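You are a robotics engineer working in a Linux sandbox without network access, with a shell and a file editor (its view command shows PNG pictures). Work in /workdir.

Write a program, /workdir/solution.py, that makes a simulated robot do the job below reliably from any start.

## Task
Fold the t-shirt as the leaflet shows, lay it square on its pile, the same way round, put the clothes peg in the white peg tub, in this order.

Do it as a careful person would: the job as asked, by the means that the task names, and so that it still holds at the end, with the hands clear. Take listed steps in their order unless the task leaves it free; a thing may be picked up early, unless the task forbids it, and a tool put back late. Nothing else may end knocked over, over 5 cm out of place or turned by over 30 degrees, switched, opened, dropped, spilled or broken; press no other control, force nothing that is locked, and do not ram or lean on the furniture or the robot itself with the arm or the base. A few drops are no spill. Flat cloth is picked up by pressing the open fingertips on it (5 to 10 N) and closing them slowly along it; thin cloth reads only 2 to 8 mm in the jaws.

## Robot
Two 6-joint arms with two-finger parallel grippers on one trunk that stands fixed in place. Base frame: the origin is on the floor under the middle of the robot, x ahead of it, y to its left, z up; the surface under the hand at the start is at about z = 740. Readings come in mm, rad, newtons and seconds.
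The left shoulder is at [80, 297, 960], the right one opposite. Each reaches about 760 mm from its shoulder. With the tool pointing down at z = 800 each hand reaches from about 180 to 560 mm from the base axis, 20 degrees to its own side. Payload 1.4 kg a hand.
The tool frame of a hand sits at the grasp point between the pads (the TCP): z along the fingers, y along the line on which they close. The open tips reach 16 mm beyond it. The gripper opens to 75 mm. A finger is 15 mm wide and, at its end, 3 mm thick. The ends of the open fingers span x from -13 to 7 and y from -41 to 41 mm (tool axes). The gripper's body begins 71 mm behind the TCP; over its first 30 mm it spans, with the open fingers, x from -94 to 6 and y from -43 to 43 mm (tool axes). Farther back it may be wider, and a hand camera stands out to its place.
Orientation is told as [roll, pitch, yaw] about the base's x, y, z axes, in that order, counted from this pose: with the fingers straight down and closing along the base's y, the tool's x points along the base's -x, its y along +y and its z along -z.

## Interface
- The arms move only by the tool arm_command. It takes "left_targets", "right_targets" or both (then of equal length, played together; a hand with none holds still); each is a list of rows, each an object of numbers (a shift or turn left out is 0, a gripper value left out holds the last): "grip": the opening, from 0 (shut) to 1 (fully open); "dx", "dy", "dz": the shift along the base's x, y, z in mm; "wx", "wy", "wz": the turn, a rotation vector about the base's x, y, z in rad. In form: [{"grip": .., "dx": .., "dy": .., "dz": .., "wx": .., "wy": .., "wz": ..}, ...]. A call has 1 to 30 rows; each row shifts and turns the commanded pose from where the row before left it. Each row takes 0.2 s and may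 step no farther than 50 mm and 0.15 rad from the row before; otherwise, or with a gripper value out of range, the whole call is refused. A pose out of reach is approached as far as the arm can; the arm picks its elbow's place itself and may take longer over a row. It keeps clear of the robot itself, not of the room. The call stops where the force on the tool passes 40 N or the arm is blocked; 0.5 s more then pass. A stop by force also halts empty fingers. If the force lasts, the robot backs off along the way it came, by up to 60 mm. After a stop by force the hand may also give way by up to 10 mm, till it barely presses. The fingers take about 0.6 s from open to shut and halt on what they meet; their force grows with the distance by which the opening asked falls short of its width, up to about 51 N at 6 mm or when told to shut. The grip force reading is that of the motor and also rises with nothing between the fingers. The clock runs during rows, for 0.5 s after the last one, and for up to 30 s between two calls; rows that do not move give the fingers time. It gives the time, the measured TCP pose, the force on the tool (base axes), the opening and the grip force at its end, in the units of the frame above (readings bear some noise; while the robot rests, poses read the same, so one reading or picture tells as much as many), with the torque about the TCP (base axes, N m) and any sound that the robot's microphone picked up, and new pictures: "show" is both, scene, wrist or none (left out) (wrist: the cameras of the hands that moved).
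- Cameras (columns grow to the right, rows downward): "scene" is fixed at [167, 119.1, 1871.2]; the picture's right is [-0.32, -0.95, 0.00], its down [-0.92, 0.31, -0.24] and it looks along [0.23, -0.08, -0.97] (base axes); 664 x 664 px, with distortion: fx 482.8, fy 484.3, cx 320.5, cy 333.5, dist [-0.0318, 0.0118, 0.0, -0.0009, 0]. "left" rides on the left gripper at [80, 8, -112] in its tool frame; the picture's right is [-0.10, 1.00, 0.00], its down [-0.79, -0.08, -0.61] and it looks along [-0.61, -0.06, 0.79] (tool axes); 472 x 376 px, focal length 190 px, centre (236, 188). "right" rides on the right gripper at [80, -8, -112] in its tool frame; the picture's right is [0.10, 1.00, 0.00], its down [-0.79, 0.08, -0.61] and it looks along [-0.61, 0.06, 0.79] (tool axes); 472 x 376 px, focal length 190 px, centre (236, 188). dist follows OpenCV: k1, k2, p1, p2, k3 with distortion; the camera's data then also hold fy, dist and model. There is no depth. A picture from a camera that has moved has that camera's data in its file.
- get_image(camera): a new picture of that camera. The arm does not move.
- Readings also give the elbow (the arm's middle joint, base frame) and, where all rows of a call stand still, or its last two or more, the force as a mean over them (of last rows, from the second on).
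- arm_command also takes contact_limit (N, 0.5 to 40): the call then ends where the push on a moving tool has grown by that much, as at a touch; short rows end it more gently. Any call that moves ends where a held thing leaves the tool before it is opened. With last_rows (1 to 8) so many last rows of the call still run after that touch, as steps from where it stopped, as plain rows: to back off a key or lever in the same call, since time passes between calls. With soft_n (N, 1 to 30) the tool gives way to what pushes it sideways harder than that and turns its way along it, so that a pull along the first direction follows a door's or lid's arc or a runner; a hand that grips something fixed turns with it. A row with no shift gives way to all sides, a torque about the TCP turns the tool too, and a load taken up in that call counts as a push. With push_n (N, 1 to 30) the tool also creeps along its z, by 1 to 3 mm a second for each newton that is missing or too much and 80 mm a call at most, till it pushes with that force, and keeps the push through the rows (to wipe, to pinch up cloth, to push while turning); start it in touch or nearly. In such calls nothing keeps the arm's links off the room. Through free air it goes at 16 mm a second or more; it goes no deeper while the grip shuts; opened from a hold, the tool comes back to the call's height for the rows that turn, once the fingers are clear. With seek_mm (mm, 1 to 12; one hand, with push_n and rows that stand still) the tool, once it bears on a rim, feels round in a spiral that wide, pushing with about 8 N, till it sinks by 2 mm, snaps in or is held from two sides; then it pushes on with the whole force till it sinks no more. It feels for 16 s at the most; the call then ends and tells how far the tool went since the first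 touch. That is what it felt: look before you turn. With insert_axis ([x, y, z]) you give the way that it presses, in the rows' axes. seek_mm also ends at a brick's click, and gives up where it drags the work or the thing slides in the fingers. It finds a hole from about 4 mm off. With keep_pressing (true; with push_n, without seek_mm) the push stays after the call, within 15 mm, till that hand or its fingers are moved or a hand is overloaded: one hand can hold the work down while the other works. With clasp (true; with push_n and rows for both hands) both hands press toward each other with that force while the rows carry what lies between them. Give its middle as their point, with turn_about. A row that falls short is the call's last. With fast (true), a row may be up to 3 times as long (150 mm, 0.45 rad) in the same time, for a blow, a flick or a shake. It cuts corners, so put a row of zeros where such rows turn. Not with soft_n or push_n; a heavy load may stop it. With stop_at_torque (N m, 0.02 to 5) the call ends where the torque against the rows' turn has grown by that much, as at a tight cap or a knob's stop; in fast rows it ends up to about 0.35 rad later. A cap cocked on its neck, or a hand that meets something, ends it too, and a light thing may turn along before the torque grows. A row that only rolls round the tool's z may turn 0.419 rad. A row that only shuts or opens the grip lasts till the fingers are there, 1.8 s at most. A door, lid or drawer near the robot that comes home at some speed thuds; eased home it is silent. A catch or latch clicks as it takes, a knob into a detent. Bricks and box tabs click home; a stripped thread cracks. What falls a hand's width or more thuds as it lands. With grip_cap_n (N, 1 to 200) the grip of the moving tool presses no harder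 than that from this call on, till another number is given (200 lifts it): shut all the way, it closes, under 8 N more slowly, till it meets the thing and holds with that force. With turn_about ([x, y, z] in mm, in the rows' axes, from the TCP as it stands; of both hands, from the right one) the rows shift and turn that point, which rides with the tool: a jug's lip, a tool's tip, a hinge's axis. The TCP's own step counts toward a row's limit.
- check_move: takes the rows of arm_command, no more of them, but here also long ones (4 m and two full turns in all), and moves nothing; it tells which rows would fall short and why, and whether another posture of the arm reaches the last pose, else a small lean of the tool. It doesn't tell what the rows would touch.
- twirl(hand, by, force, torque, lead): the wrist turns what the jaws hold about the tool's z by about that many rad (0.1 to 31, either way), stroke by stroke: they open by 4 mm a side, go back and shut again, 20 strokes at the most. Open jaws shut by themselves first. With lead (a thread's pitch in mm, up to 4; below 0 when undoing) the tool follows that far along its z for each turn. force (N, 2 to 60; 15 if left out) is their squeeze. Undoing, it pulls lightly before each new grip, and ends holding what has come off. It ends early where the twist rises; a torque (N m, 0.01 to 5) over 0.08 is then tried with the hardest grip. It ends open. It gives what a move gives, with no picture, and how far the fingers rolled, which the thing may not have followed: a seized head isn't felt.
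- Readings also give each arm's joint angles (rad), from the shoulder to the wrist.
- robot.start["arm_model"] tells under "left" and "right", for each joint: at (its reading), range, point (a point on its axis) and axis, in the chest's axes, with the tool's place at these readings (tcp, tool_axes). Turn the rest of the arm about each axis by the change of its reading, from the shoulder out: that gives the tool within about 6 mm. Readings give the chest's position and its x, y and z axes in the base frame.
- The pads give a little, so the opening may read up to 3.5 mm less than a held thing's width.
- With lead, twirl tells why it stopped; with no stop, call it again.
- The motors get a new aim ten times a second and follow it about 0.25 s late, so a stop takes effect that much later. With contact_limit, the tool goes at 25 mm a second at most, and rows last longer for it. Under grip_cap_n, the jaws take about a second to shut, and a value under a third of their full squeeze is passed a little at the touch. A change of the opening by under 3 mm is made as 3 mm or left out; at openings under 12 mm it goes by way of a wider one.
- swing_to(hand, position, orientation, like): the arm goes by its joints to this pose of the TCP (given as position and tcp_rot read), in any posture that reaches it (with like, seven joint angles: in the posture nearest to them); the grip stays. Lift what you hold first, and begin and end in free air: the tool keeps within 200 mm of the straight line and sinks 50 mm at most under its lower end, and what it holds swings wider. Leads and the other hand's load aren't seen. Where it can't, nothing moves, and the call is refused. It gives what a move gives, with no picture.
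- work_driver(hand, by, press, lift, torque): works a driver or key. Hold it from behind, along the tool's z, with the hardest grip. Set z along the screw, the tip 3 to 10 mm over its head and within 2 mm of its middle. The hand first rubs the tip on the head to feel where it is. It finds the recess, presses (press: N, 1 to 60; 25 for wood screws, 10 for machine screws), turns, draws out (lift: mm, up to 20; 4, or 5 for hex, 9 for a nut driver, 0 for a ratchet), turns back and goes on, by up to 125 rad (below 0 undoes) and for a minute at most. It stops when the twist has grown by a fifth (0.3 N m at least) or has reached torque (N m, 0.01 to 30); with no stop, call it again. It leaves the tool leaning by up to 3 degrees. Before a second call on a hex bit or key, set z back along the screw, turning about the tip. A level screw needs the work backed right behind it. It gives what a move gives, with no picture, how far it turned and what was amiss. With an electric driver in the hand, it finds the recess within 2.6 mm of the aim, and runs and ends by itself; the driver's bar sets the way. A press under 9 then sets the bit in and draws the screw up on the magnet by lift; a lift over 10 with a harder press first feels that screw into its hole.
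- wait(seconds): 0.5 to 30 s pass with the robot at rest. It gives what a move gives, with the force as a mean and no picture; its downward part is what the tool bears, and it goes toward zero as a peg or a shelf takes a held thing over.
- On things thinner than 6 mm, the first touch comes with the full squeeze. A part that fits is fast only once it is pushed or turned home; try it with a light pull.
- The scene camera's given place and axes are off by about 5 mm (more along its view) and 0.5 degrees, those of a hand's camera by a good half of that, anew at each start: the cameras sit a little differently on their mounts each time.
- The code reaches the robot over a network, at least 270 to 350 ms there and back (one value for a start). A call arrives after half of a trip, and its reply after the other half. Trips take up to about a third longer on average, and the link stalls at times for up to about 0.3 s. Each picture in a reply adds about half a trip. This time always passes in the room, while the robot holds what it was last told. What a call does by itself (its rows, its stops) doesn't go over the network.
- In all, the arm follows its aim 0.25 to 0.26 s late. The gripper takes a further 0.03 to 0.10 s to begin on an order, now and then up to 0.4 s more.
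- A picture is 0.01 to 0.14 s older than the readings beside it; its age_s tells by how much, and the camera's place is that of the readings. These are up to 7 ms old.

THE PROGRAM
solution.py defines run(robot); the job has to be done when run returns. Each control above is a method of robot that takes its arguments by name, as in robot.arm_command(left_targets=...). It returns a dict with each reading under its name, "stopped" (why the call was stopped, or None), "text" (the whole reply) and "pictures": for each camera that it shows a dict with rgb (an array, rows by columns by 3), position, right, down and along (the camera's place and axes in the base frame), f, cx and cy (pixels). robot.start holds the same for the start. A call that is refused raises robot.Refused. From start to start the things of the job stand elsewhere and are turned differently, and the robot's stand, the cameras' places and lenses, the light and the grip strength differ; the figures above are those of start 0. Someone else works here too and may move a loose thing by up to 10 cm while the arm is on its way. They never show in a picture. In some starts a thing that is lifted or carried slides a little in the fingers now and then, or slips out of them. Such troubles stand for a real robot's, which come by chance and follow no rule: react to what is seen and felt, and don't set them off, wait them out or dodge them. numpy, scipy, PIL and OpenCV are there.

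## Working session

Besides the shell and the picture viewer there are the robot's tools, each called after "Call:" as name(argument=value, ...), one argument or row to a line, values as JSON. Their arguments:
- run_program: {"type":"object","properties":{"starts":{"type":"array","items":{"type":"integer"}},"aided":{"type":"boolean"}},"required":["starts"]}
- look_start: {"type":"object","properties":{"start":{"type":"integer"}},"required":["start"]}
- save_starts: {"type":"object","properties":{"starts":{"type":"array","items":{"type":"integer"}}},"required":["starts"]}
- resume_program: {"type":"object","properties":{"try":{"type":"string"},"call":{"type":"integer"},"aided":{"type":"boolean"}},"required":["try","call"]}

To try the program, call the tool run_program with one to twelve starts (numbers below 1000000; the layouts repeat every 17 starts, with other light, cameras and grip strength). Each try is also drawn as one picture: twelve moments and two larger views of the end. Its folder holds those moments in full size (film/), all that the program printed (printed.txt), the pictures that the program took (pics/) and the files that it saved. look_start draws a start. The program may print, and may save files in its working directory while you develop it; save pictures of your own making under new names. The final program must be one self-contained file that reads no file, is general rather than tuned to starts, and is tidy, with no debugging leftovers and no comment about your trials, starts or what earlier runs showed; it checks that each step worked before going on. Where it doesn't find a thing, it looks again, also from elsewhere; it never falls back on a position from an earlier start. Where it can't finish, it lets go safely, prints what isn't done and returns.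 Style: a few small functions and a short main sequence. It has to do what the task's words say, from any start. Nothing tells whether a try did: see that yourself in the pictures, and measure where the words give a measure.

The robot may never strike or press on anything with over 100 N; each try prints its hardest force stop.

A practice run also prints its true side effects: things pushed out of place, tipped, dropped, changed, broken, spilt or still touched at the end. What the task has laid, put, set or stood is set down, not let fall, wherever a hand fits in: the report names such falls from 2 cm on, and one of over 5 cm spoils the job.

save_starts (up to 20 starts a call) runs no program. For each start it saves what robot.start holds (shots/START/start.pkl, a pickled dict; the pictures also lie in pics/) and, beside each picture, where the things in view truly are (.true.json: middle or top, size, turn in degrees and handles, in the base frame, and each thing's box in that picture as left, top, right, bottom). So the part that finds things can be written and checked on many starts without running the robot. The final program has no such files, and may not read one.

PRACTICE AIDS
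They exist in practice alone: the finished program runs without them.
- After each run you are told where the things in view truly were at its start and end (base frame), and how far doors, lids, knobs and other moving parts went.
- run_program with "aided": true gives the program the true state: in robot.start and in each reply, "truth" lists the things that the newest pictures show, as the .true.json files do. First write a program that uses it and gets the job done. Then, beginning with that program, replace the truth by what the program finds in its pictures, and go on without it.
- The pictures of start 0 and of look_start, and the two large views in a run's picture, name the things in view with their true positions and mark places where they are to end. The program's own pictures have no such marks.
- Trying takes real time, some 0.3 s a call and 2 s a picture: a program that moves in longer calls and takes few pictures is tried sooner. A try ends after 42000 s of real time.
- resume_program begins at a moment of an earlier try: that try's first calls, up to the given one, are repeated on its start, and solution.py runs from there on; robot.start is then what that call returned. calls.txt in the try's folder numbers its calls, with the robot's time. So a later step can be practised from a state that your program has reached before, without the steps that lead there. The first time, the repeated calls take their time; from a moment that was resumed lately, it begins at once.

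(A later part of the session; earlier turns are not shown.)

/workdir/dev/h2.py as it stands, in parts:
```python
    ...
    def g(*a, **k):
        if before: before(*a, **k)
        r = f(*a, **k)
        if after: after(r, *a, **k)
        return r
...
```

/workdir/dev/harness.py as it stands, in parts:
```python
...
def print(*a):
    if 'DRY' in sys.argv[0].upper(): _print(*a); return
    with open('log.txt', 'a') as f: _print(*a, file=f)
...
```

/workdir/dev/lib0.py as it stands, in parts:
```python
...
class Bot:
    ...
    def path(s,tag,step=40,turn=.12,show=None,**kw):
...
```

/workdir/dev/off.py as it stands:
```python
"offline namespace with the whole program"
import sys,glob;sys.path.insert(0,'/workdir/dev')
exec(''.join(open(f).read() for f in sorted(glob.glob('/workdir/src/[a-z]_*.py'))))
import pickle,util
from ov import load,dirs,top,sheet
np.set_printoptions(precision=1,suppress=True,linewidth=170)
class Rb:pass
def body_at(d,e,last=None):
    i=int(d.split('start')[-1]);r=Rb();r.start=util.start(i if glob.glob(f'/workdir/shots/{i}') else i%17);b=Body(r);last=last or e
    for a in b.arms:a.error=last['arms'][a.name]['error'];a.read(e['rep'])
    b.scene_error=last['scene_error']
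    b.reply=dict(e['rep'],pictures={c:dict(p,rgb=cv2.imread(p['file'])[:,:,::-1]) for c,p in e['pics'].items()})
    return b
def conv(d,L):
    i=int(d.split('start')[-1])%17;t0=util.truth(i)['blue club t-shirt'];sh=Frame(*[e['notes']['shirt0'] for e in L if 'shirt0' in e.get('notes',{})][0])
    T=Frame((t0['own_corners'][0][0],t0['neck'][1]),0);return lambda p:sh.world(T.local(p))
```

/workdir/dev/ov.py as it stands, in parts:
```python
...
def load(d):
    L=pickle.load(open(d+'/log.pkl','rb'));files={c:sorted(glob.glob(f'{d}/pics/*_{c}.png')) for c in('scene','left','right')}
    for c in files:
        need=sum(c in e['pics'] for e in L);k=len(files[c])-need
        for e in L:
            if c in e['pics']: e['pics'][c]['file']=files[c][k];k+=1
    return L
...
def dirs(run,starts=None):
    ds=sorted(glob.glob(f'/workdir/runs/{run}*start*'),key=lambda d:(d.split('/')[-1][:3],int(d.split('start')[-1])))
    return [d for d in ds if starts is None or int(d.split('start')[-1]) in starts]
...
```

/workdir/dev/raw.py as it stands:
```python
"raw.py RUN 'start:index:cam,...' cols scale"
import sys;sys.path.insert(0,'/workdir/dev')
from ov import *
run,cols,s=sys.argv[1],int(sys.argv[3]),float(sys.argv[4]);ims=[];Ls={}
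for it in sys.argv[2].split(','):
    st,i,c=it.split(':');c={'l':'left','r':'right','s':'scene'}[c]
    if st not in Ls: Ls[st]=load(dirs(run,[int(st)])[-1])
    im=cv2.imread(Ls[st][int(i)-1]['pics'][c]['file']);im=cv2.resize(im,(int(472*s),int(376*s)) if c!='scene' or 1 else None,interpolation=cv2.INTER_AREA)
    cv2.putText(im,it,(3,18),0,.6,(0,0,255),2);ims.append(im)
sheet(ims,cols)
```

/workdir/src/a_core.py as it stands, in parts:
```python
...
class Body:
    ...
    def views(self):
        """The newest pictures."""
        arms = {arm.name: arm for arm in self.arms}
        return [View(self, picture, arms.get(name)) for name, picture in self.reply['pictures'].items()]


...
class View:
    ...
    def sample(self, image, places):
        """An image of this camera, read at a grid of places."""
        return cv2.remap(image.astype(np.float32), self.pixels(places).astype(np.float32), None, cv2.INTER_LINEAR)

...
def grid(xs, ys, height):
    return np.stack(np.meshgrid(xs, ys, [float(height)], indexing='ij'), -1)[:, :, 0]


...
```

Call:
run_program(
  starts=[1,2,3,5,6,8,12,14],
  aided=true,
)

```text
start 1: the program ran to its end; ended at 146 s after 49 calls; force stops 0; side effects: none; picture: runs/015_start1/film.png
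truly, at the start (base frame, mm): blue club t-shirt middle [434.0, -70.0, 742.0], its own corners (two of the hem, then the upper outer ends) [[174.0, -252.0, 742.0], [174.0, 112.0, 743.0], [561.0, 205.0, 743.0], [561.0, -345.0, 743.0]], the middle of its top edge [658.0, -70.0, 742.0], 100% lying open; clothes peg middle [291.0, -291.0, 748.0], turned 9.0 degrees; white peg tub top [597.0, 289.0, 744.0], turned -90.0 degrees; folded blue t-shirt middle [363.0, 326.0, 771.0], turned -76.0 degrees; folded blue t-shirt middle [377.0, 328.0, 750.0], turned -79.0 degrees; field tray middle [315.0, -497.0, 755.0], turned -90.0 degrees
truly, at the end (base frame, mm): blue club t-shirt middle [433.0, -66.0, 742.0], its own corners (two of the hem, then the upper outer ends) [[177.0, -246.0, 742.0], [176.0, 116.0, 742.0], [557.0, 204.0, 741.0], [555.0, -341.0, 742.0]], the middle of its top edge [656.0, -68.0, 742.0], 100% lying open; clothes peg middle [578.0, 290.0, 752.0], turned -89.0 degrees; white peg tub top [593.0, 289.0, 744.0], turned -91.0 degrees; field tray middle [315.0, -497.0, 755.0], turned -90.0 degrees; folded blue t-shirt middle [366.0, 329.0, 771.0], turned -76.0 degrees; folded blue t-shirt middle [377.0, 328.0, 750.0], turned -79.0 degrees; landing cloth middle [547.0, -481.0, 769.0], its own corners [[525.0, -463.0, 767.0], [570.0, -583.0, 745.0], [479.0, -380.0, 766.0], [564.0, -422.0, 740.0]], 16% lying open

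start 2: the program ran to its end; ended at 143 s after 53 calls; force stops 0; side effects: none; picture: runs/015_start2/film.png
truly, at the start (base frame, mm): blue club t-shirt middle [434.0, -20.0, 742.0], its own corners (two of the hem, then the upper outer ends) [[174.0, -202.0, 742.0], [174.0, 162.0, 743.0], [561.0, 255.0, 743.0], [561.0, -295.0, 743.0]], the middle of its top edge [658.0, -20.0, 742.0], 100% lying open; clothes peg middle [386.0, -232.0, 748.0], turned 17.0 degrees; white peg tub top [566.0, 408.0, 744.0], turned -66.0 degrees; field tray middle [315.0, -447.0, 755.0], turned -90.0 degrees; landing cloth middle [547.0, -431.0, 769.0], its own corners [[525.0, -413.0, 767.0], [570.0, -533.0, 745.0], [479.0, -330.0, 766.0], [564.0, -372.0, 740.0]], 16% lying open; folded blue t-shirt middle [323.0, 381.0, 771.0], turned -100.0 degrees; folded blue t-shirt middle [331.0, 365.0, 750.0], turned -102.0 degrees; peg tub middle [566.0, 408.0, 756.0], turned -66.0 degrees; leaflet middle [756.0, 326.0, 873.0], turned -88.0 degrees
truly, at the end (base frame, mm): blue club t-shirt middle [434.0, -29.0, 742.0], its own corners (two of the hem, then the upper outer ends) [[182.0, -215.0, 742.0], [178.0, 148.0, 742.0], [551.0, 248.0, 742.0], [565.0, -299.0, 741.0]], the middle of its top edge [657.0, -23.0, 742.0], 100% lying open; clothes peg middle [553.0, 406.0, 752.0], turned -64.0 degrees; white peg tub top [564.0, 406.0, 744.0], turned -66.0 degrees; folded blue t-shirt middle [322.0, 381.0, 771.0], turned -100.0 degrees; field tray middle [315.0, -447.0, 755.0], turned -90.0 degrees; folded blue t-shirt middle [330.0, 365.0, 750.0], turned -102.0 degrees; landing cloth middle [547.0, -431.0, 769.0], its own corners [[525.0, -413.0, 767.0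], [570.0, -533.0, 745.0], [479.0, -330.0, 766.0], [564.0, -372.0, 740.0]], 16% lying open; peg tub middle [564.0, 406.0, 756.0], turned -66.0 degrees

start 3: the program ran to its end; ended at 115 s after 34 calls; force stops 0; side effects: none; picture: runs/015_start3/film.png
truly, at the start (base frame, mm): blue club t-shirt middle [484.0, 80.0, 742.0], its own corners (two of the hem, then the upper outer ends) [[224.0, -102.0, 742.0], [224.0, 262.0, 743.0], [611.0, 355.0, 743.0], [611.0, -195.0, 743.0]], the middle of its top edge [708.0, 80.0, 742.0], 100% lying open; clothes peg middle [397.0, -182.0, 748.0], turned -24.0 degrees; white peg tub top [632.0, 454.0, 744.0], turned -82.0 degrees; folded blue t-shirt middle [375.0, 496.0, 771.0], turned -92.0 degrees; field tray middle [365.0, -347.0, 755.0], turned -90.0 degrees; folded blue t-shirt middle [384.0, 486.0, 750.0], turned -95.0 degrees; landing cloth middle [597.0, -331.0, 769.0], its own corners [[575.0, -313.0, 767.0], [620.0, -433.0, 745.0], [529.0, -230.0, 766.0], [614.0, -272.0, 740.0]], 16% lying open; peg tub middle [632.0, 454.0, 756.0], turned -82.0 degrees
truly, at the end (base frame, mm): blue club t-shirt middle [484.0, 80.0, 742.0], its own corners (two of the hem, then the upper outer ends) [[224.0, -102.0, 742.0], [224.0, 262.0, 743.0], [611.0, 355.0, 742.0], [611.0, -195.0, 742.0]], the middle of its top edge [708.0, 80.0, 742.0], 100% lying open; clothes peg middle [397.0, -182.0, 748.0], turned -24.0 degrees; white peg tub top [632.0, 454.0, 744.0], turned -82.0 degrees; folded blue t-shirt middle [372.0, 498.0, 771.0], turned -90.0 degrees; folded blue t-shirt middle [381.0, 489.0, 750.0], turned -93.0 degrees; field tray middle [365.0, -347.0, 755.0], turned -90.0 degrees

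start 5: the program ran to its end; ended at 141 s after 51 calls; force stops 0; side effects: none; picture: runs/015_start5/film.png
truly, at the start (base frame, mm): blue club t-shirt middle [434.0, 30.0, 742.0], its own corners (two of the hem, then the upper outer ends) [[174.0, -152.0, 742.0], [174.0, 212.0, 743.0], [561.0, 305.0, 743.0], [561.0, -245.0, 743.0]], the middle of its top edge [658.0, 30.0, 742.0], 100% lying open; clothes peg middle [405.0, -200.0, 748.0], turned -17.0 degrees; white peg tub top [559.0, 431.0, 744.0], turned -118.0 degrees; folded blue t-shirt middle [316.0, 416.0, 771.0], turned -93.0 degrees; folded blue t-shirt middle [325.0, 405.0, 750.0], turned -95.0 degrees; peg tub middle [559.0, 431.0, 756.0], turned -118.0 degrees; field tray middle [315.0, -397.0, 755.0], turned -90.0 degrees
truly, at the end (base frame, mm): blue club t-shirt middle [434.0, 30.0, 742.0], its own corners (two of the hem, then the upper outer ends) [[174.0, -152.0, 742.0], [174.0, 212.0, 743.0], [561.0, 305.0, 742.0], [561.0, -245.0, 742.0]], the middle of its top edge [658.0, 30.0, 742.0], 100% lying open; clothes peg middle [558.0, 428.0, 752.0], turned 64.0 degrees; white peg tub top [559.0, 431.0, 744.0], turned -118.0 degrees; folded blue t-shirt middle [316.0, 416.0, 771.0], turned -93.0 degrees; field tray middle [315.0, -397.0, 755.0], turned -90.0 degrees; folded blue t-shirt middle [325.0, 405.0, 750.0], turned -95.0 degrees; landing cloth middle [547.0, -381.0, 769.0], its own corners [[525.0, -363.0, 767.0], [570.0, -483.0, 745.0], [479.0, -280.0, 766.0], [564.0, -322.0, 740.0]], 16% lying open; peg tub middle [559.0, 431.0, 756.0], turned -118.0 degrees

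start 6: the program ran to its end; ended at 147 s after 50 calls; force stops 0; side effects: none; picture: runs/015_start6/film.png
truly, at the start (base frame, mm): blue club t-shirt middle [434.0, 80.0, 742.0], its own corners (two of the hem, then the upper outer ends) [[174.0, -102.0, 742.0], [174.0, 262.0, 743.0], [561.0, 355.0, 743.0], [561.0, -195.0, 743.0]], the middle of its top edge [658.0, 80.0, 742.0], 100% lying open; clothes peg middle [346.0, -184.0, 748.0], turned 1.0 degrees; white peg tub top [533.0, 503.0, 744.0], turned -107.0 degrees; folded blue t-shirt middle [309.0, 500.0, 771.0], turned -88.0 degrees; folded blue t-shirt middle [319.0, 494.0, 750.0], turned -90.0 degrees; field tray middle [315.0, -347.0, 755.0], turned -90.0 degrees; peg tub middle [533.0, 503.0, 756.0], turned -107.0 degrees; landing cloth middle [547.0, -331.0, 769.0], its own corners [[525.0, -313.0, 767.0], [570.0, -433.0, 745.0], [479.0, -230.0, 766.0], [564.0, -272.0, 740.0]], 16% lying open
truly, at the end (base frame, mm): blue club t-shirt middle [434.0, 79.0, 742.0], its own corners (two of the hem, then the upper outer ends) [[177.0, -103.0, 742.0], [176.0, 260.0, 742.0], [559.0, 353.0, 742.0], [558.0, -194.0, 742.0]], the middle of its top edge [658.0, 80.0, 742.0], 100% lying open; clothes peg middle [540.0, 505.0, 752.0], turned 71.0 degrees; white peg tub top [532.0, 503.0, 744.0], turned -107.0 degrees; folded blue t-shirt middle [309.0, 500.0, 771.0], turned -88.0 degrees; folded blue t-shirt middle [319.0, 494.0, 750.0], turned -90.0 degrees; field tray middle [315.0, -347.0, 755.0], turned -90.0 degrees; peg tub middle [532.0, 503.0, 756.0], turned -107.0 degrees; landing cloth middle [547.0, -331.0, 769.0], its own corners [[525.0, -313.0, 767.0],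 [570.0, -433.0, 745.0], [479.0, -230.0, 766.0], [564.0, -272.0, 740.0]], 16% lying open

start 8: the program ran to its end; ended at 140 s after 49 calls; force stops 0; side effects: none; picture: runs/015_start8/film.png
truly, at the start (base frame, mm): blue club t-shirt middle [434.0, -70.0, 742.0], its own corners (two of the hem, then the upper outer ends) [[174.0, -252.0, 742.0], [174.0, 112.0, 743.0], [561.0, 205.0, 743.0], [561.0, -345.0, 743.0]], the middle of its top edge [658.0, -70.0, 742.0], 100% lying open; clothes peg middle [333.0, -308.0, 748.0], turned 8.0 degrees; white peg tub top [597.0, 306.0, 744.0], turned -83.0 degrees; folded blue t-shirt middle [383.0, 349.0, 771.0], turned -88.0 degrees; folded blue t-shirt middle [392.0, 342.0, 750.0], turned -91.0 degrees; field tray middle [315.0, -497.0, 755.0], turned -90.0 degrees; landing cloth middle [547.0, -481.0, 769.0], its own corners [[525.0, -463.0, 767.0], [570.0, -583.0, 745.0], [479.0, -380.0, 766.0], [564.0, -422.0, 740.0]], 16% lying open; peg tub middle [597.0, 306.0, 756.0], turned -83.0 degrees
truly, at the end (base frame, mm): blue club t-shirt middle [434.0, -70.0, 742.0], its own corners (two of the hem, then the upper outer ends) [[174.0, -252.0, 742.0], [174.0, 112.0, 742.0], [561.0, 205.0, 742.0], [561.0, -345.0, 742.0]], the middle of its top edge [658.0, -70.0, 742.0], 100% lying open; clothes peg middle [587.0, 311.0, 752.0], turned -82.0 degrees; white peg tub top [596.0, 306.0, 744.0], turned -83.0 degrees; field tray middle [315.0, -497.0, 755.0], turned -90.0 degrees; folded blue t-shirt middle [381.0, 348.0, 771.0], turned -89.0 degrees; folded blue t-shirt middle [391.0, 341.0, 750.0], turned -91.0 degrees; landing cloth middle [547.0, -481.0, 769.0], its own corners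 [[525.0, -463.0, 767.0], [570.0, -583.0, 745.0], [479.0, -380.0, 766.0], [564.0, -422.0, 740.0]], 16% lying open

start 12: the program ran to its end; ended at 186 s after 66 calls; force stops 1, the hardest at 40 N; side effects: none; picture: runs/015_start12/film.png
truly, at the start (base frame, mm): blue club t-shirt middle [434.0, -120.0, 742.0], its own corners (two of the hem, then the upper outer ends) [[174.0, -302.0, 742.0], [174.0, 62.0, 743.0], [561.0, 155.0, 743.0], [561.0, -395.0, 743.0]], the middle of its top edge [658.0, -120.0, 742.0], 100% lying open; clothes peg middle [305.0, -345.0, 748.0], turned 8.0 degrees; white peg tub top [605.0, 261.0, 744.0], turned -87.0 degrees; folded blue t-shirt middle [360.0, 295.0, 771.0], turned -82.0 degrees; folded blue t-shirt middle [373.0, 295.0, 750.0], turned -84.0 degrees; field tray middle [315.0, -547.0, 755.0], turned -90.0 degrees; landing cloth middle [547.0, -531.0, 769.0], its own corners [[525.0, -513.0, 767.0], [570.0, -633.0, 745.0], [479.0, -430.0, 766.0], [564.0, -472.0, 740.0]], 16% lying open
truly, at the end (base frame, mm): blue club t-shirt middle [544.0, 140.0, 758.0], its own corners (two of the hem, then the upper outer ends) [[391.0, 176.0, 746.0], [526.0, 309.0, 746.0], [521.0, 233.0, 753.0], [410.0, -76.0, 742.0]], the middle of its top edge [655.0, 50.0, 742.0], 42% lying open; clothes peg middle [551.0, 293.0, 763.0], turned -92.0 degrees; white peg tub top [561.0, 273.0, 744.0], turned -80.0 degrees; field tray middle [315.0, -547.0, 755.0], turned -90.0 degrees; folded blue t-shirt middle [359.0, 296.0, 771.0], turned -81.0 degrees; folded blue t-shirt middle [373.0, 295.0, 750.0], turned -84.0 degrees; landing cloth middle [547.0, -531.0, 769.0], its own corners [[525.0,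 -513.0, 767.0], [570.0, -633.0, 745.0], [479.0, -430.0, 766.0], [564.0, -472.0, 740.0]], 16% lying open

start 14: the program ran to its end; ended at 148 s after 54 calls; force stops 0; side effects: none; picture: runs/015_start14/film.png
truly, at the start (base frame, mm): blue club t-shirt middle [434.0, 80.0, 742.0], its own corners (two of the hem, then the upper outer ends) [[174.0, -102.0, 742.0], [174.0, 262.0, 743.0], [561.0, 355.0, 743.0], [561.0, -195.0, 743.0]], the middle of its top edge [658.0, 80.0, 742.0], 100% lying open; clothes peg middle [327.0, -169.0, 748.0], turned 9.0 degrees; white peg tub top [560.0, 517.0, 744.0], turned -87.0 degrees; folded blue t-shirt middle [333.0, 454.0, 771.0], turned -81.0 degrees; folded blue t-shirt middle [347.0, 455.0, 750.0], turned -84.0 degrees; field tray middle [315.0, -347.0, 755.0], turned -90.0 degrees; peg tub middle [560.0, 517.0, 756.0], turned -87.0 degrees; landing cloth middle [547.0, -331.0, 769.0], its own corners [[525.0, -313.0, 767.0], [570.0, -433.0, 745.0], [479.0, -230.0, 766.0], [564.0, -272.0, 740.0]], 16% lying open
truly, at the end (base frame, mm): blue club t-shirt middle [433.0, 82.0, 742.0], its own corners (two of the hem, then the upper outer ends) [[183.0, -102.0, 742.0], [176.0, 261.0, 742.0], [560.0, 354.0, 742.0], [548.0, -190.0, 742.0]], the middle of its top edge [657.0, 79.0, 742.0], 100% lying open; clothes peg middle [562.0, 517.0, 752.0], turned 88.0 degrees; white peg tub top [560.0, 517.0, 744.0], turned -87.0 degrees; folded blue t-shirt middle [333.0, 454.0, 771.0], turned -81.0 degrees; folded blue t-shirt middle [347.0, 455.0, 750.0], turned -84.0 degrees; field tray middle [315.0, -347.0, 755.0], turned -90.0 degrees; landing cloth middle [547.0, -331.0, 769.0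], its own corners [[525.0, -313.0, 767.0], [570.0, -433.0, 745.0], [479.0, -230.0, 766.0], [564.0, -272.0, 740.0]], 16% lying open; peg tub middle [560.0, 517.0, 756.0], turned -87.0 degrees
```

```bash
cd /workdir; for s in 1 2 3 5 6 8 12 14; do echo "== $s"; grep -E '!!|not done|tub_below|white_around|NOT OK' runs/015_start$s/log.txt | cut -c1-330; grep -E ' (lead|let_go) .* r tip' runs/015_start$s/log.txt | tail -5| cut -c1-140; done
```

```text
== 1
   white_around False
   white_around False
   tub_below True
   white_around True
 13 lead      t=47.5 T=98696 r tip [ 490.9  261.7 1019.6] miss [ 0.4 -2.8 -2.4] F [-8.1, -13.5, -4.5] w 0.0 41.6 
 14 lead      t=52.3 T=98710 r tip [307.2 222.3 828.7] miss [ 0.2 -2.2 -4.1] F [7.2, 9.8, -0.8] w 0.0 42.0 
 15 lead      t=54.9 T=98717 r tip [292.  223.6 817.6] miss [0.8 2.5 7.6] F [2.4, 0.7, 3.5] w 0.0 41.3 
 16 lead      t=57.1 T=98723 r tip [284.5 219.9 795.5] miss [ 0.1  0.3 -0.5] F [4.6, 5.1, 0.2] w 0.0 41.9 
 17 let_go    t=60.2 T=98737 r tip [242.6 219.6 881.2] miss [0.3 9.2 5.2] F [0.4, -0.6, -1.6] w 25.9 0.1 
== 2
 16 lead      t=52.2 T=98713 l tip [244.1 472.7 796.2] miss [0. 0. 0.] F [0.8, -0.6, 1.9] w 0.0 40.1 NOT OK
 16 lead      t=52.2 T=98713 r tip [215.8 304.5 797.4] miss [0. 0. 0.] F [0.9, 0.8, 1.9] w 0.0 40.3 NOT OK
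    !! right hand out of reach, approached as far as the arm can: row 2 (row 2: the arm would meet the robot's body; short by 8.0 mm and 0.017 rad)
 17 let_go    t=54.2 T=98720 l tip [234.2 477.8 797.8] miss [0. 0. 0.] F [5.7, 3.1, -1.2] w 25.6 0.1 NOT OK
 17 let_go    t=54.2 T=98720 r tip [212.  306.3 795. ] miss [0. 0. 0.] F [5.1, 11.3, 0.5] w 26.2 0.4 NOT OK
    !! right hand out of reach, approached as far as the arm can: row 3 (row 3: the arm would meet the robot's body; short by 7.0 mm and 0.0 rad)
   white_around False
   white_around False
   tub_below True
   white_around True
 13 lead      t=43.2 T=98686 r tip [ 417.2  266.9 1025.1] miss [-3.4  0.6  3.1] F [-5.7, -15.6, -5.1] w 0.0 40.2 
 14 lead      t=47.9 T=98698 r tip [234.4 303.3 832.6] miss [-1.9  0.6 -0.1] F [0.2, 2.4, 2.7] w 0.0 40.9 
 15 lead      t=50.4 T=98706 r tip [220.4 306.8 816.5] miss [0.  1.  6.5] F [1.2, 1.5, 2.0] w 0.0 40.8 
 16 lead      t=52.2 T=98713 r tip [215.8 304.5 797.4] miss [0. 0. 0.] F [0.9, 0.8, 1.9] w 0.0 40.3 NOT OK
 17 let_go    t=54.2 T=98720 r tip [212.  306.3 795. ] miss [0. 0. 0.] F [5.1, 11.3, 0.5] w 26.2 0.4 NOT OK
== 3
   white_around False
   white_around False
   white_around False
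   white_around False
   white_around False
not done the clothes peg could not be put in the tub
 13 lead      t=46.9 T=98727 r tip [ 495.4  352.9 1017.8] miss [-0.4 -0.1 -4.2] F [-10.2, -15.1, 1.1] w 0.0 39.7 
 14 lead      t=52.8 T=98743 r tip [307.9 398.3 827. ] miss [-2.5 -1.  -5.8] F [-0.2, 3.2, 2.8] w 0.0 39.0 
 15 lead      t=56.6 T=98755 r tip [297.7 413.9 815.1] miss [2.7 1.4 5.1] F [-6.2, -13.5, 4.2] w 0.0 39.0 
 16 lead      t=59.2 T=98785 r tip [288.4 411.2 793.8] miss [ 0.5 -1.8 -2.2] F [-2.2, -4.8, 4.4] w 0.0 39.1 
 17 let_go    t=62.4 T=98939 r tip [242.5 419.2 874.9] miss [-2.5  3.6 -1.1] F [-0.2, -1.2, -4.2] w 26.2 0.1 
== 5
   white_around False
   white_around False
   tub_below True
   white_around True
 13 lead      t=43.2 T=98707 r tip [ 434.4  318.8 1025.8] miss [ 1.6 -1.1  3.8] F [-6.2, -15.6, -0.7] w 0.0 44.7 
 14 lead      t=48.6 T=98721 r tip [246.  333.2 837. ] miss [0.5 0.8 4.3] F [-3.2, -10.5, 0.0] w 0.0 44.8 
 15 lead      t=51.8 T=98730 r tip [229.5 331.5 806.9] miss [ 0.3 -2.  -3.1] F [-4.7, -12.8, 1.2] w 0.0 45.2 
 16 lead      t=54.0 T=98737 r tip [222.4 335.1 800.8] miss [0.1 1.1 4.8] F [-2.5, -4.7, 2.4] w 0.0 45.4 
 17 let_go    t=57.2 T=98748 r tip [204.7 341.3 868.7] miss [ 4.7  5.8 -7.3] F [-0.2, -0.2, -2.9] w 25.9 0.1 
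== 6
   white_around False
   white_around False
   tub_below True
   white_around True
 13 lead      t=47.0 T=98694 r tip [ 435.9  375.2 1025. ] miss [ 0.1 -0.8  3. ] F [-7.4, -14.5, 1.2] w 0.0 41.2 
 14 lead      t=53.0 T=98711 r tip [246.7 398.9 836.7] miss [-0.8  0.4  3.9] F [0.3, 1.2, 2.8] w 0.0 41.3 
 15 lead      t=57.1 T=98722 r tip [231.8 407.2 807.1] miss [ 0.7 -0.3 -2.9] F [0.4, 2.1, 3.6] w 0.0 40.0 
 16 lead      t=59.9 T=98730 r tip [223.4 406.8 794.7] miss [-0.7 -0.5 -1.3] F [-2.9, -6.4, 3.2] w 0.0 41.3 
 17 let_go    t=63.1 T=98754 r tip [209.2 413.5 886.5] miss [ 5.6  6.6 10.5] F [-0.2, -0.4, -2.7] w 25.9 0.0 
== 8
   white_around False
   white_around False
   tub_below True
   white_around True
 13 lead      t=45.1 T=98688 r tip [ 500.6  261.6 1024.8] miss [ 0.6 -2.6  2.8] F [-8.6, -14.1, -4.4] w 0.0 42.6 
 14 lead      t=50.2 T=98701 r tip [313.7 261.2 836. ] miss [ 1.5 -1.8  3.3] F [-8.9, -14.0, -1.2] w 0.0 42.5 
 15 lead      t=52.8 T=98709 r tip [294.9 265.  813.7] miss [-1.1  2.   3.7] F [-8.2, -14.7, 1.0] w 0.0 43.8 
 16 lead      t=54.9 T=98716 r tip [289.9 262.6 794.5] miss [ 1.  -0.3 -1.5] F [1.1, 2.0, 1.9] w 0.0 42.7 
 17 let_go    t=57.8 T=98728 r tip [245.3 273.  883.8] miss [-0.7 10.4  7.8] F [-0.7, -0.3, -1.3] w 26.5 0.1 
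== 12
   white_around False
   white_around False
   white_around False
 51 pick_peg  t=136.7 T=99300 l tip [332.4 123.1 767.6] miss [0. 0. 0.] F [1.7, 6.7, 2.0] w 19.8 20.5 NOT OK
    !! stopped in row 3 (left hand): the force on the tool passed its limit at 40 N (the readings are from after the stop); the commanded pose is now the measured one
 52 travel    t=140.4 T=99382 l tip [545.5 171.3 867.8] miss [0. 0. 0.] F [4.9, -1.5, 1.6] w 19.4 21.0 NOT OK
    !! left hand out of reach, approached as far as the arm can: row 14 (row 14: joint 4 at its end (1 is at the shoulder); short by 21.0 mm and 0.087 rad)
   tub_below True
 54 hover     t=145.4 T=99508 l tip [682.5 257.3 846.9] miss [0. 0. 0.] F [6.8, -0.9, -2.1] w 19.4 21.5 NOT OK
    !! stopped in row 6 (left hand): the arm was blocked; the commanded pose is now the measured one
 58 set_down  t=156.3 T=99745 l tip [672.9 262.3 780. ] miss [0. 0. 0.] F [7.6, -0.6, -1.8] w 19.6 21.4 NOT OK
    !! stopped in row 18 (left hand): the arm was blocked; the commanded pose is now the measured one
   white_around False
   white_around False
not done the clothes peg could not be put in the tub
 13 lead      t=46.8 T=98693 r tip [ 492.6  227.7 1029.5] miss [ 0.3 -1.7  7.5] F [-8.5, -11.5, -4.0] w 0.0 44.6 
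 14 lead      t=51.3 T=98704 r tip [307.7 206.2 834.4] miss [1.7 0.5 1.7] F [3.1, 2.6, 1.0] w 0.0 44.7 
 15 lead      t=53.6 T=98711 r tip [291.5 205.4 822.3] miss [ 1.6  1.7 12.3] F [0.3, 0.2, 3.1] w 0.0 44.5 
 16 lead      t=55.7 T=98718 r tip [284.  200.4 791.5] miss [ 1.  -2.4 -4.5] F [1.0, -0.2, 3.4] w 0.0 44.2 
 17 let_go    t=58.6 T=98729 r tip [240.3 203.7 874.4] miss [-0.   6.4 -1.6] F [0.1, -0.5, -2.1] w 26.0 0.0 
== 14
   white_around False
   white_around False
   tub_below True
   white_around True
 13 lead      t=43.6 T=98689 r tip [ 457.9  361.7 1021.5] miss [-1.2 -1.6 -0.5] F [-8.1, -15.2, 0.2] w 0.0 42.8 
 14 lead      t=49.6 T=98704 r tip [272.2 354.6 845.9] miss [ 0.7  4.  13.2] F [-0.8, -0.3, 3.1] w 0.0 42.9 
 15 lead      t=53.0 T=98714 r tip [252.8 350.4 808.3] miss [-2.  -2.3 -1.7] F [0.3, 1.4, 2.1] w 0.0 43.1 
 16 lead      t=55.4 T=98721 r tip [247.9 350.2 790.7] miss [ 0.  -1.5 -5.3] F [-6.1, -14.4, 2.7] w 0.0 42.8 
 17 let_go    t=58.3 T=98730 r tip [225.4 357.  888.2] miss [ 3.1  8.6 12.2] F [0.6, 0.1, -1.6] w 26.2 0.1 
```

```bash
cd /workdir; sed -n '/ 17 let_go.* r tip/,$p' runs/015_start3/log.txt | cut -c1-150 | head -30; echo; sed -n '/ 17 let_go.* r tip/,$p' runs/015_start12/log.txt | cut -c1-150 | grep -v spot | awk 'NR<8 || NR>33' | head -48
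```

```text
 17 let_go    t=62.4 T=98939 r tip [242.5 419.2 874.9] miss [-2.5  3.6 -1.1] F [-0.2, -1.2, -4.2] w 26.2 0.1 
   q lead [array([ 17.,  -6., 109.,  44.,  82.,  94.]), array([ 47., -14., 117.,  25.,  91., -42.])]
   q lead [array([-39.,  36.,  56.,  50.,  52.,  60.]), array([ 59.,  75.,  36., -25.,  91., -97.])]
   q lead [array([-48.,  48.,  67.,  77.,  88.,  39.]), array([ 72.,  73.,  47.,  -7.,  90., -14.])]
   q lead [array([-50.,  53.,  68.,  76.,  93.,  39.]), array([ 71.,  77.,  45., -14.,  85.,   6.])]
   q lead [array([-51.,  53.,  71.,  72.,  93.,  38.]), array([ 70.,  78.,  47., -17.,  83.,  13.])]
   q let_go [array([-56.,  43.,  73.,  81.,  94.,  33.]), array([ 75.,  67.,  52., -12.,  87.,  14.])]
 18 travel    t=71.1 T=98961 r tip [ 251.7 -471.7 1003.5] miss [ 1.7 -1.7  3.5] F [4.7, -2.7, 2.5] w 74.8 0.0 
 19 travel    t=75.0 T=98971 l tip [420.8 387.3 982.2] miss [ 0.8 -2.7 -7.8] F [-0.3, 0.0, -4.0] w 74.8 0.1 
     spot white_votes [630. 455.] 90 0.49
     spot white_votes [634. 453.] 96 0.52
   see peg tub None true (array([633.9, 455.9]), -82.0)
 20 travel    t=77.3 T=98978 l tip [439.8 269.  991.3] miss [-0.2 -1.   1.3] F [-6.0, 0.1, -1.9] w 74.8 0.1 
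     spot white_votes [630. 465.] 90 0.52
     spot white_votes [632. 459.] 96 0.56
   see peg tub (array([632., 459.]), np.int64(96)) true (array([633.9, 455.9]), -82.0)
 21 travel    t=79.8 T=98985 l tip [504.8 429.8 965.6] miss [-6.8  4.3  0.6] F [-11.2, -3.1, -4.4] w 74.8 0.0 
     spot white_votes [635. 455.] 90 0.59
     spot white_votes [635. 453.] 96 0.65
   see peg tub (array([635., 453.]), np.int64(96)) true (array([633.9, 455.9]), -82.0)
 22 travel    t=82.7 T=98992 l tip [ 254.9  471.3 1002.4] miss [4.9 1.3 2.4] F [4.6, 2.6, 3.1] w 74.8 0.1 
 23 travel    t=85.4 T=99000 r tip [ 341.2 -257.9  987.2] miss [ 1.2  2.1 -2.8] F [-5.5, -1.2, -4.3] w 74.8 0.2 
   see clothes (array([ 393.6, -180.3]), np.float64(154.4)) true (array([ 400.7, -180.7]), -24.0)
   white_around False
 24 travel    t=88.1 T=99007 r tip [ 395.4 -183.7  854.7] miss [ 1.8 -3.4 -0.3] F [0.4, -0.5, 2.6] w 49.0 0.1 
   see clothes (array([ 590.3, -325.7]), np.float64(119.5)) true (array([ 400.7, -180.7]), -24.0)
 25 travel    t=91.0 T=99015 r tip [ 328.9 -206.1  994.9] miss [-0.3  0.5  4.9] F [0.1, -1.4, -3.3] w 74.8 0.1 
   see clothes (array([ 393.4, -180.4]), np.float64(153.7)) true (array([ 400.7, -180.7]), -24.0)
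   white_around False
 26 travel    t=94.0 T=99023 r tip [ 391.9 -180.5  853.9] miss [-1.5 -0.1 -1.1] F [0.1, 0.5, 2.9] w 49.0 0.0 

 17 let_go    t=58.6 T=98729 r tip [240.3 203.7 874.4] miss [-0.   6.4 -1.6] F [0.1, -0.5, -2.1] w 26.0 0.0 
   q lead [array([32., 13., 88., 46., 83., 96.]), array([ 38., -30., 129.,  28.,  96., -40.])]
   q lead [array([-26.,  10.,  91.,  49.,  70.,  77.]), array([ 54.,  50.,  43.,  26.,  88., -61.])]
   q lead [array([-31.,  15., 122.,  54.,  84.,  69.]), array([ 58.,  50.,  67.,  32.,  62., -28.])]
   q lead [array([-32.,  19., 123.,  54.,  87.,  69.]), array([ 58.,  50.,  70.,  29.,  58., -26.])]
   q lead [array([-32.,  21., 126.,  50.,  87.,  69.]), array([ 59.,  52.,  73.,  26.,  58., -25.])]
   q let_go [array([-36.,   2., 125.,  66.,  88.,  65.]), array([ 63.,  40.,  77.,  30.,  60., -21.])]
 34 pick_peg  t=99.7 T=98838 r tip [ 309.9 -342.7  745.2] miss [ 1.4 -0.5  0.2] F [0.7, -0.8, 3.0] w 48.0 0.0 
 35 pick_peg  t=101.5 T=98842 r tip [ 308.1 -340.9  744.4] miss [-0.4  1.2 -0.6] F [1.0, -0.2, 2.3] w 20.0 0.2 
 36 pick_peg  t=103.0 T=98848 r tip [ 313.1 -341.4  791.4] miss [ 4.6  0.7 -3.6] F [-0.7, -0.2, -3.6] w 17.2 20.7 
 37 travel    t=106.3 T=98862 r tip [337.3  24.6 842.3] miss [-2.7  4.6  1.3] F [-7.1, -5.7, -1.4] w 16.8 22.0 
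 38 hover     t=108.3 T=98869 r tip [335.3  23.7 788.9] miss [-4.7  3.7  2.9] F [-1.0, -1.5, 3.7] w 16.8 21.6 
 39 hover     t=109.9 T=98876 r tip [339.5  17.7 770.4] miss [-0.5 -2.3 -2.6] F [-2.2, -2.1, 2.0] w 16.8 22.2 
 40 hover     t=111.6 T=98883 r tip [341.1  23.  766.1] miss [1.1 3.  1.1] F [1.4, 0.6, 3.2] w 16.8 22.3 
 41 hover     t=113.2 T=98890 r tip [340.8  20.4 759.7] miss [0.8 0.4 0.7] F [0.2, -0.6, 2.7] w 16.8 22.1 
 42 set_down  t=114.8 T=98970 r tip [341.6  26.5 748.3] miss [1.6 6.5 3.3] F [0.5, 1.6, 6.2] w 16.8 22.2 
 43 set_down  t=117.5 T=99089 r tip [340.   21.5 845. ] miss [ -0.    1.5 -10. ] F [0.7, -0.4, -3.0] w 30.8 0.0 
 44 travel    t=121.5 T=99106 r tip [ 252.1 -474.2  996.2] miss [ 2.1 -4.2 -3.8] F [3.0, -4.8, 2.3] w 75.0 0.1 
 45 travel    t=125.4 T=99121 l tip [293.5  66.2 990. ] miss [ 3.2 -4.6  0. ] F [-6.7, 5.7, -5.1] w 74.6 0.1 
   see clothes (array([343.6,  28.6]), np.float64(-178.4)) true (array([344.6,  25.4]), -2.0)
   white_around False
 46 travel    t=127.9 T=99130 l tip [343.1  28.8 857.1] miss [-0.5  0.1  2.1] F [-0.2, 0.4, 2.0] w 49.0 0.1 
   see clothes (array([345. ,  24.7]), np.float64(179.1)) true (array([344.6,  25.4]), -2.0)
 47 pick_peg  t=130.1 T=99136 l tip [343.8  25.3 790. ] miss [-1.1  0.6 -0. ] F [0.7, 0.0, 2.4] w 49.0 0.2 
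   see clothes (array([346.1,  22.4]), np.float64(178.3)) true (array([344.6,  25.4]), -2.0)
 48 pick_peg  t=132.0 T=99141 l tip [345.6  24.3 760.9] miss [-0.5  1.9 -0.1] F [1.2, 0.4, 2.7] w 49.0 0.1 
 49 pick_peg  t=133.6 T=99179 l tip [346.8  22.2 747.8] miss [ 0.8 -0.2  2.8] F [-0.2, 0.7, 4.3] w 49.0 0.0 
 50 pick_peg  t=135.2 T=99247 l tip [347.5  20.4 747.2] miss [ 1.4 -2.1  2.2] F [1.6, -0.3, 7.3] w 25.6 1.4 
 51 pick_peg  t=136.7 T=99300 l tip [332.4 123.1 767.6] miss [0. 0. 0.] F [1.7, 6.7, 2.0] w 19.8 20.5 NOT OK
    !! stopped in row 3 (left hand): the force on the tool passed its limit at 40 N (the readings are from after the stop); the commanded pose is now 
 52 travel    t=140.4 T=99382 l tip [545.5 171.3 867.8] miss [0. 0. 0.] F [4.9, -1.5, 1.6] w 19.4 21.0 NOT OK
    !! left hand out of reach, approached as far as the arm can: row 14 (row 14: joint 4 at its end (1 is at the shoulder); short by 21.0 mm and 0.087
   tub_below True
 53 travel    t=142.9 T=99437 l tip [642.  261.7 866.7] miss [42.  -5.3 18.7] F [23.8, -2.8, -0.9] w 19.4 20.8 
 54 hover     t=145.4 T=99508 l tip [682.5 257.3 846.9] miss [0. 0. 0.] F [6.8, -0.9, -2.1] w 19.4 21.5 NOT OK
    !! stopped in row 6 (left hand): the arm was blocked; the commanded pose is now the measured one
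 55 hover     t=148.1 T=99559 l tip [608.  267.7 787.8] miss [8.  0.7 7.8] F [7.2, 1.6, 2.7] w 19.6 21.5 
 56 hover     t=149.8 T=99590 l tip [601.2 264.4 772.7] miss [ 1.2 -2.6  0.7] F [5.9, 0.6, 2.4] w 19.6 21.1 
 57 hover     t=151.4 T=99624 l tip [601.1 266.7 767.2] miss [ 1.1 -0.3  1.2] F [5.6, 0.5, 2.3] w 19.6 20.9 
 58 set_down  t=156.3 T=99745 l tip [672.9 262.3 780. ] miss [0. 0. 0.] F [7.6, -0.6, -1.8] w 19.6 21.4 NOT OK
    !! stopped in row 18 (left hand): the arm was blocked; the commanded pose is now the measured one
 59 set_down  t=159.4 T=99809 l tip [561.  273.  839.5] miss [-39.    6.  -22.5] F [-1.0, 0.5, -3.4] w 33.6 0.0 
 60 travel    t=163.5 T=99817 l tip [452.  282.7 971.5] miss [-39.1   6.  -18.5] F [2.6, -0.3, -0.3] w 74.4 0.1 
   see clothes (array([555. , 294.7]), np.float64(97.6)) true (array([547.5, 295.5]), -98.0)
   white_around False
 61 travel    t=167.8 T=99826 l tip [506.2 287.8 826.2] miss [-48.8  -6.8 -28.8] F [-13.3, 1.9, -0.5] w 51.2 0.1 
   see clothes (array([557. , 282.8]), np.float64(89.7)) true (array([547.5, 295.5]), -98.0)
 62 pick_peg  t=170.0 T=99847 l tip [519.7 281.8 762.2] miss [-37.3  -0.9 -27.8] F [1.5, -1.1, 3.8] w 48.0 0.0 
```

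```bash
cd /workdir; python dev/raw.py 015 '3:23:r,3:24:r,1:21:l,1:42:l,1:48:l,14:53:l' 3 1.0 2>&1 | tail -1; grep -nE 'tub_below|white_around True' -B3 runs/015_start1/log.txt | grep travel | cut -c1-60;  grep -nE 'tub_below|white_around True' -B3 runs/015_start14/log.txt | grep travel | cut -c1-60
```

```text
KeyError: 'left'
81- 42 travel    t=128.3 T=99252 l tip [578.8 285.6 838.5] m
88- 48 travel    t=143.1 T=99297 l tip [509.5 286.8 981.2] m
83- 44 travel    t=128.1 T=99271 l tip [549.9 516.1 841.4] m
92- 52 travel    t=144.7 T=99325 l tip [496.3 484.9 983.6] m
```

```bash
cd /workdir; python dev/raw.py 015 '3:23:r,3:24:r,1:42:l,1:48:l,14:44:l,14:52:l' 3 1.0 2>&1 | tail -1; grep -E 'set_down|hover' runs/015_start1/log.txt | tail -6 | cut -c1-130; python - <<'E'
import sys;sys.path.insert(0,'/workdir/dev')
from off import *
for s in (1,2,5,6,8,14):
    d=dirs('015',[s])[-1];L=load(d);cv=conv(d,L)
    out=[]
    for i,e in enumerate(L):
        if e['moved']==['left'] and e['who'] in('hover','set_down'):
            t=[t for t in e['rep']['truth'] if 'clothes' in t['name']]
            if t: out.append('%s tip%s peg%s'%(e['who'][:3],e['arms']['left']['tip'].astype(int),np.r_[cv(t[0]['centre']),t[0]['centre'][2]].astype(int)))
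    print(s,out[-3:])
E
```

```text
 32 set_down  t=100.1 T=98938 r tip [342.2  12.2 749.9] miss [ 2.2 -7.8  4.9] F [4.1, 0.9, 8.9] w 17.3 26.3 
 33 set_down  t=102.8 T=99048 r tip [348.6  15.9 850.4] miss [ 8.6 -4.1 -4.6] F [0.8, -0.1, -3.1] w 31.4 0.1 
 44 hover     t=131.9 T=99265 l tip [585.5 284.8 798.7] miss [ 3.5 -0.2  5.7] F [-0.1, -0.7, 2.4] w 17.6 26.2 
 45 hover     t=133.7 T=99270 l tip [581.2 285.2 779.1] miss [-0.8  0.2 -0.9] F [-1.3, -0.4, 2.6] w 17.6 26.2 
 46 set_down  t=135.8 T=99278 l tip [577.1 284.6 746.4] miss [-4.9 -0.4 -5.6] F [-1.8, 0.6, 1.7] w 17.6 25.4 
 47 set_down  t=138.7 T=99286 l tip [579.3 286.1 845.2] miss [ -2.7   1.1 -16.8] F [-8.1, 0.4, -1.6] w 31.4 0.0 
1 ['hov tip[581 285 779] peg[573 285 788]', 'set tip[577 284 746] peg[568 285 755]', 'set tip[579 286 845] peg[567 285 752]']
2 ['hov tip[554 401 761] peg[548 403 770]', 'set tip[552 400 748] peg[546 402 758]', 'set tip[554 399 842] peg[546 402 752]']
5 ['hov tip[552 435 779] peg[551 433 790]', 'set tip[550 434 747] peg[549 432 758]', 'set tip[555 434 864] peg[552 431 752]']
6 ['hov tip[531 501 778] peg[536 504 787]', 'set tip[530 502 749] peg[535 505 757]', 'set tip[538 504 864] peg[538 505 752]']
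8 ['hov tip[590 307 779] peg[584 315 787]', 'set tip[587 307 745] peg[581 315 754]', 'set tip[591 308 847] peg[582 315 752]']
14 ['hov tip[553 510 769] peg[553 512 782]', 'set tip[551 510 752] peg[550 512 765]', 'set tip[560 511 874] peg[549 514 752]']
```

View /workdir/v/a.png

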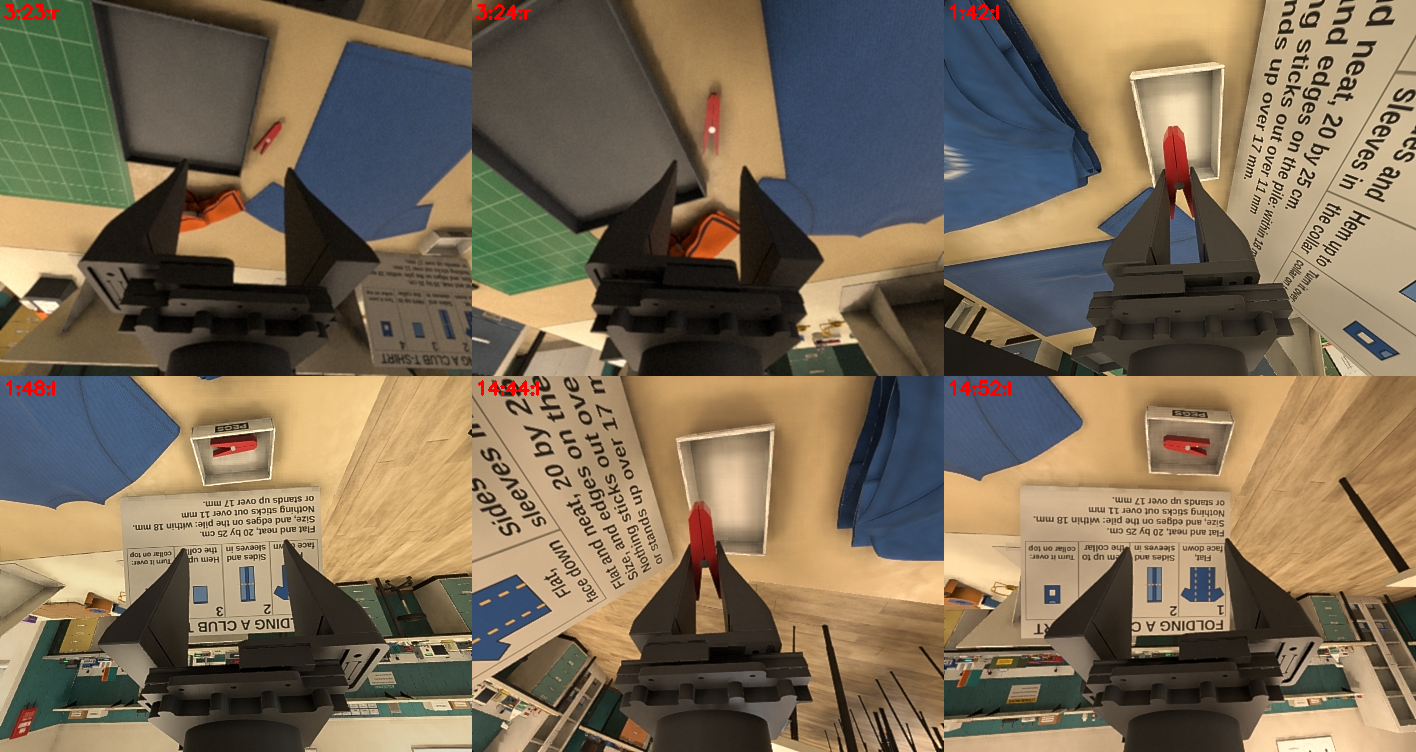

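```bash
cd /workdir; cat > /tmp/a.py <<'E'
import sys;sys.path.insert(0,'/workdir/dev')
from off import *
good=[];bad=[]
for d in dirs('015')+dirs('014'):
    L=load(d);cv=conv(d,L);first=next((i for i,e in enumerate(L) if e['who']=='pick_peg'),len(L)-8)-8
    for i,e in enumerate(L):
        if i<first or not e['pics']: continue
        t=[t for t in e['rep']['truth'] if 'clothes' in t['name']]
        for view in body_at(d,e).views():
            if view.arm is None or e['arms'][view.arm.name]['goal'][2]==0: continue
            xs, ys = np.arange(150, 700, 1.5), np.arange(-600, 660, 1.5);G=grid(xs,ys,749)
            red = np.uint8(view.sample(view.red(), G) > 0.5);r,g,b=np.moveaxis(view.rgb,-1,0)
            orange=view.sample((r>1.9*g+10)&~view.red(),G)>.5
            count, labels = cv2.connectedComponents(cv2.dilate(red, np.ones((7, 7), np.uint8)))
            for label in range(1,count):
                rows, columns = np.nonzero(red * (labels == label))
                if len(rows)>150:
                    p=np.c_[xs[rows],ys[columns]].mean(0);k=(orange*(labels==label)).sum()/len(rows);far=np.linalg.norm(p-view.place[:2])/(view.place[2]-740)
                    (good if t and np.linalg.norm(cv(t[0]['centre'])-p)<30 else bad).append((round(k,2),round(far,2),d[-9:],i+1,p.astype(int).tolist()))
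print(len(good),sorted(good)[-6:],sorted(g[1] for g in good)[-6:]);print(len(bad),sorted(bad)[:14])
E
python /tmp/a.py 2>&1 | sed 's/np.float64//g'
```

```text
155 [((0.02), (1.98), '14_start0', 89, [414, -221]), ((0.03), (2.22), '4_start10', 88, [319, -232]), ((0.06), (2.0), '14_start4', 95, [383, -271]), ((0.1), (2.04), '14_start2', 94, [381, -229]), ((0.12), (2.47), '14_start8', 96, [336, -302]), ((0.2), (2.14), '14_start1', 94, [285, -287])] [(2.14), (2.21), (2.22), (2.25), (2.36), (2.47)]
26 [((0.6), (1.31), '15_start3', 32, [584, -314]), ((0.61), (1.35), '14_start3', 74, [585, -318]), ((0.65), (1.31), '15_start3', 24, [586, -318]), ((0.71), (1.3), '15_start3', 30, [581, -312]), ((0.71), (1.33), '14_start3', 76, [583, -314]), ((0.77), (2.48), '14_start2', 115, [524, -320]), ((0.8), (1.3), '15_start3', 26, [582, -315]), ((0.83), (0.9), '14_start3', 69, [583, -322]), ((0.87), (0.88), '15_start3', 23, [586, -320]), ((0.92), (1.31), '15_start3', 28, [586, -312]), ((0.96), (2.51), '14_start2', 94, [515, -310]), ((0.97), (1.33), '14_start3', 72, [583, -313]), ((1.01), (1.34), '14_start3', 70, [588, -312]), ((1.07), (1.89), '14_start2', 114, [524, -322])]
```

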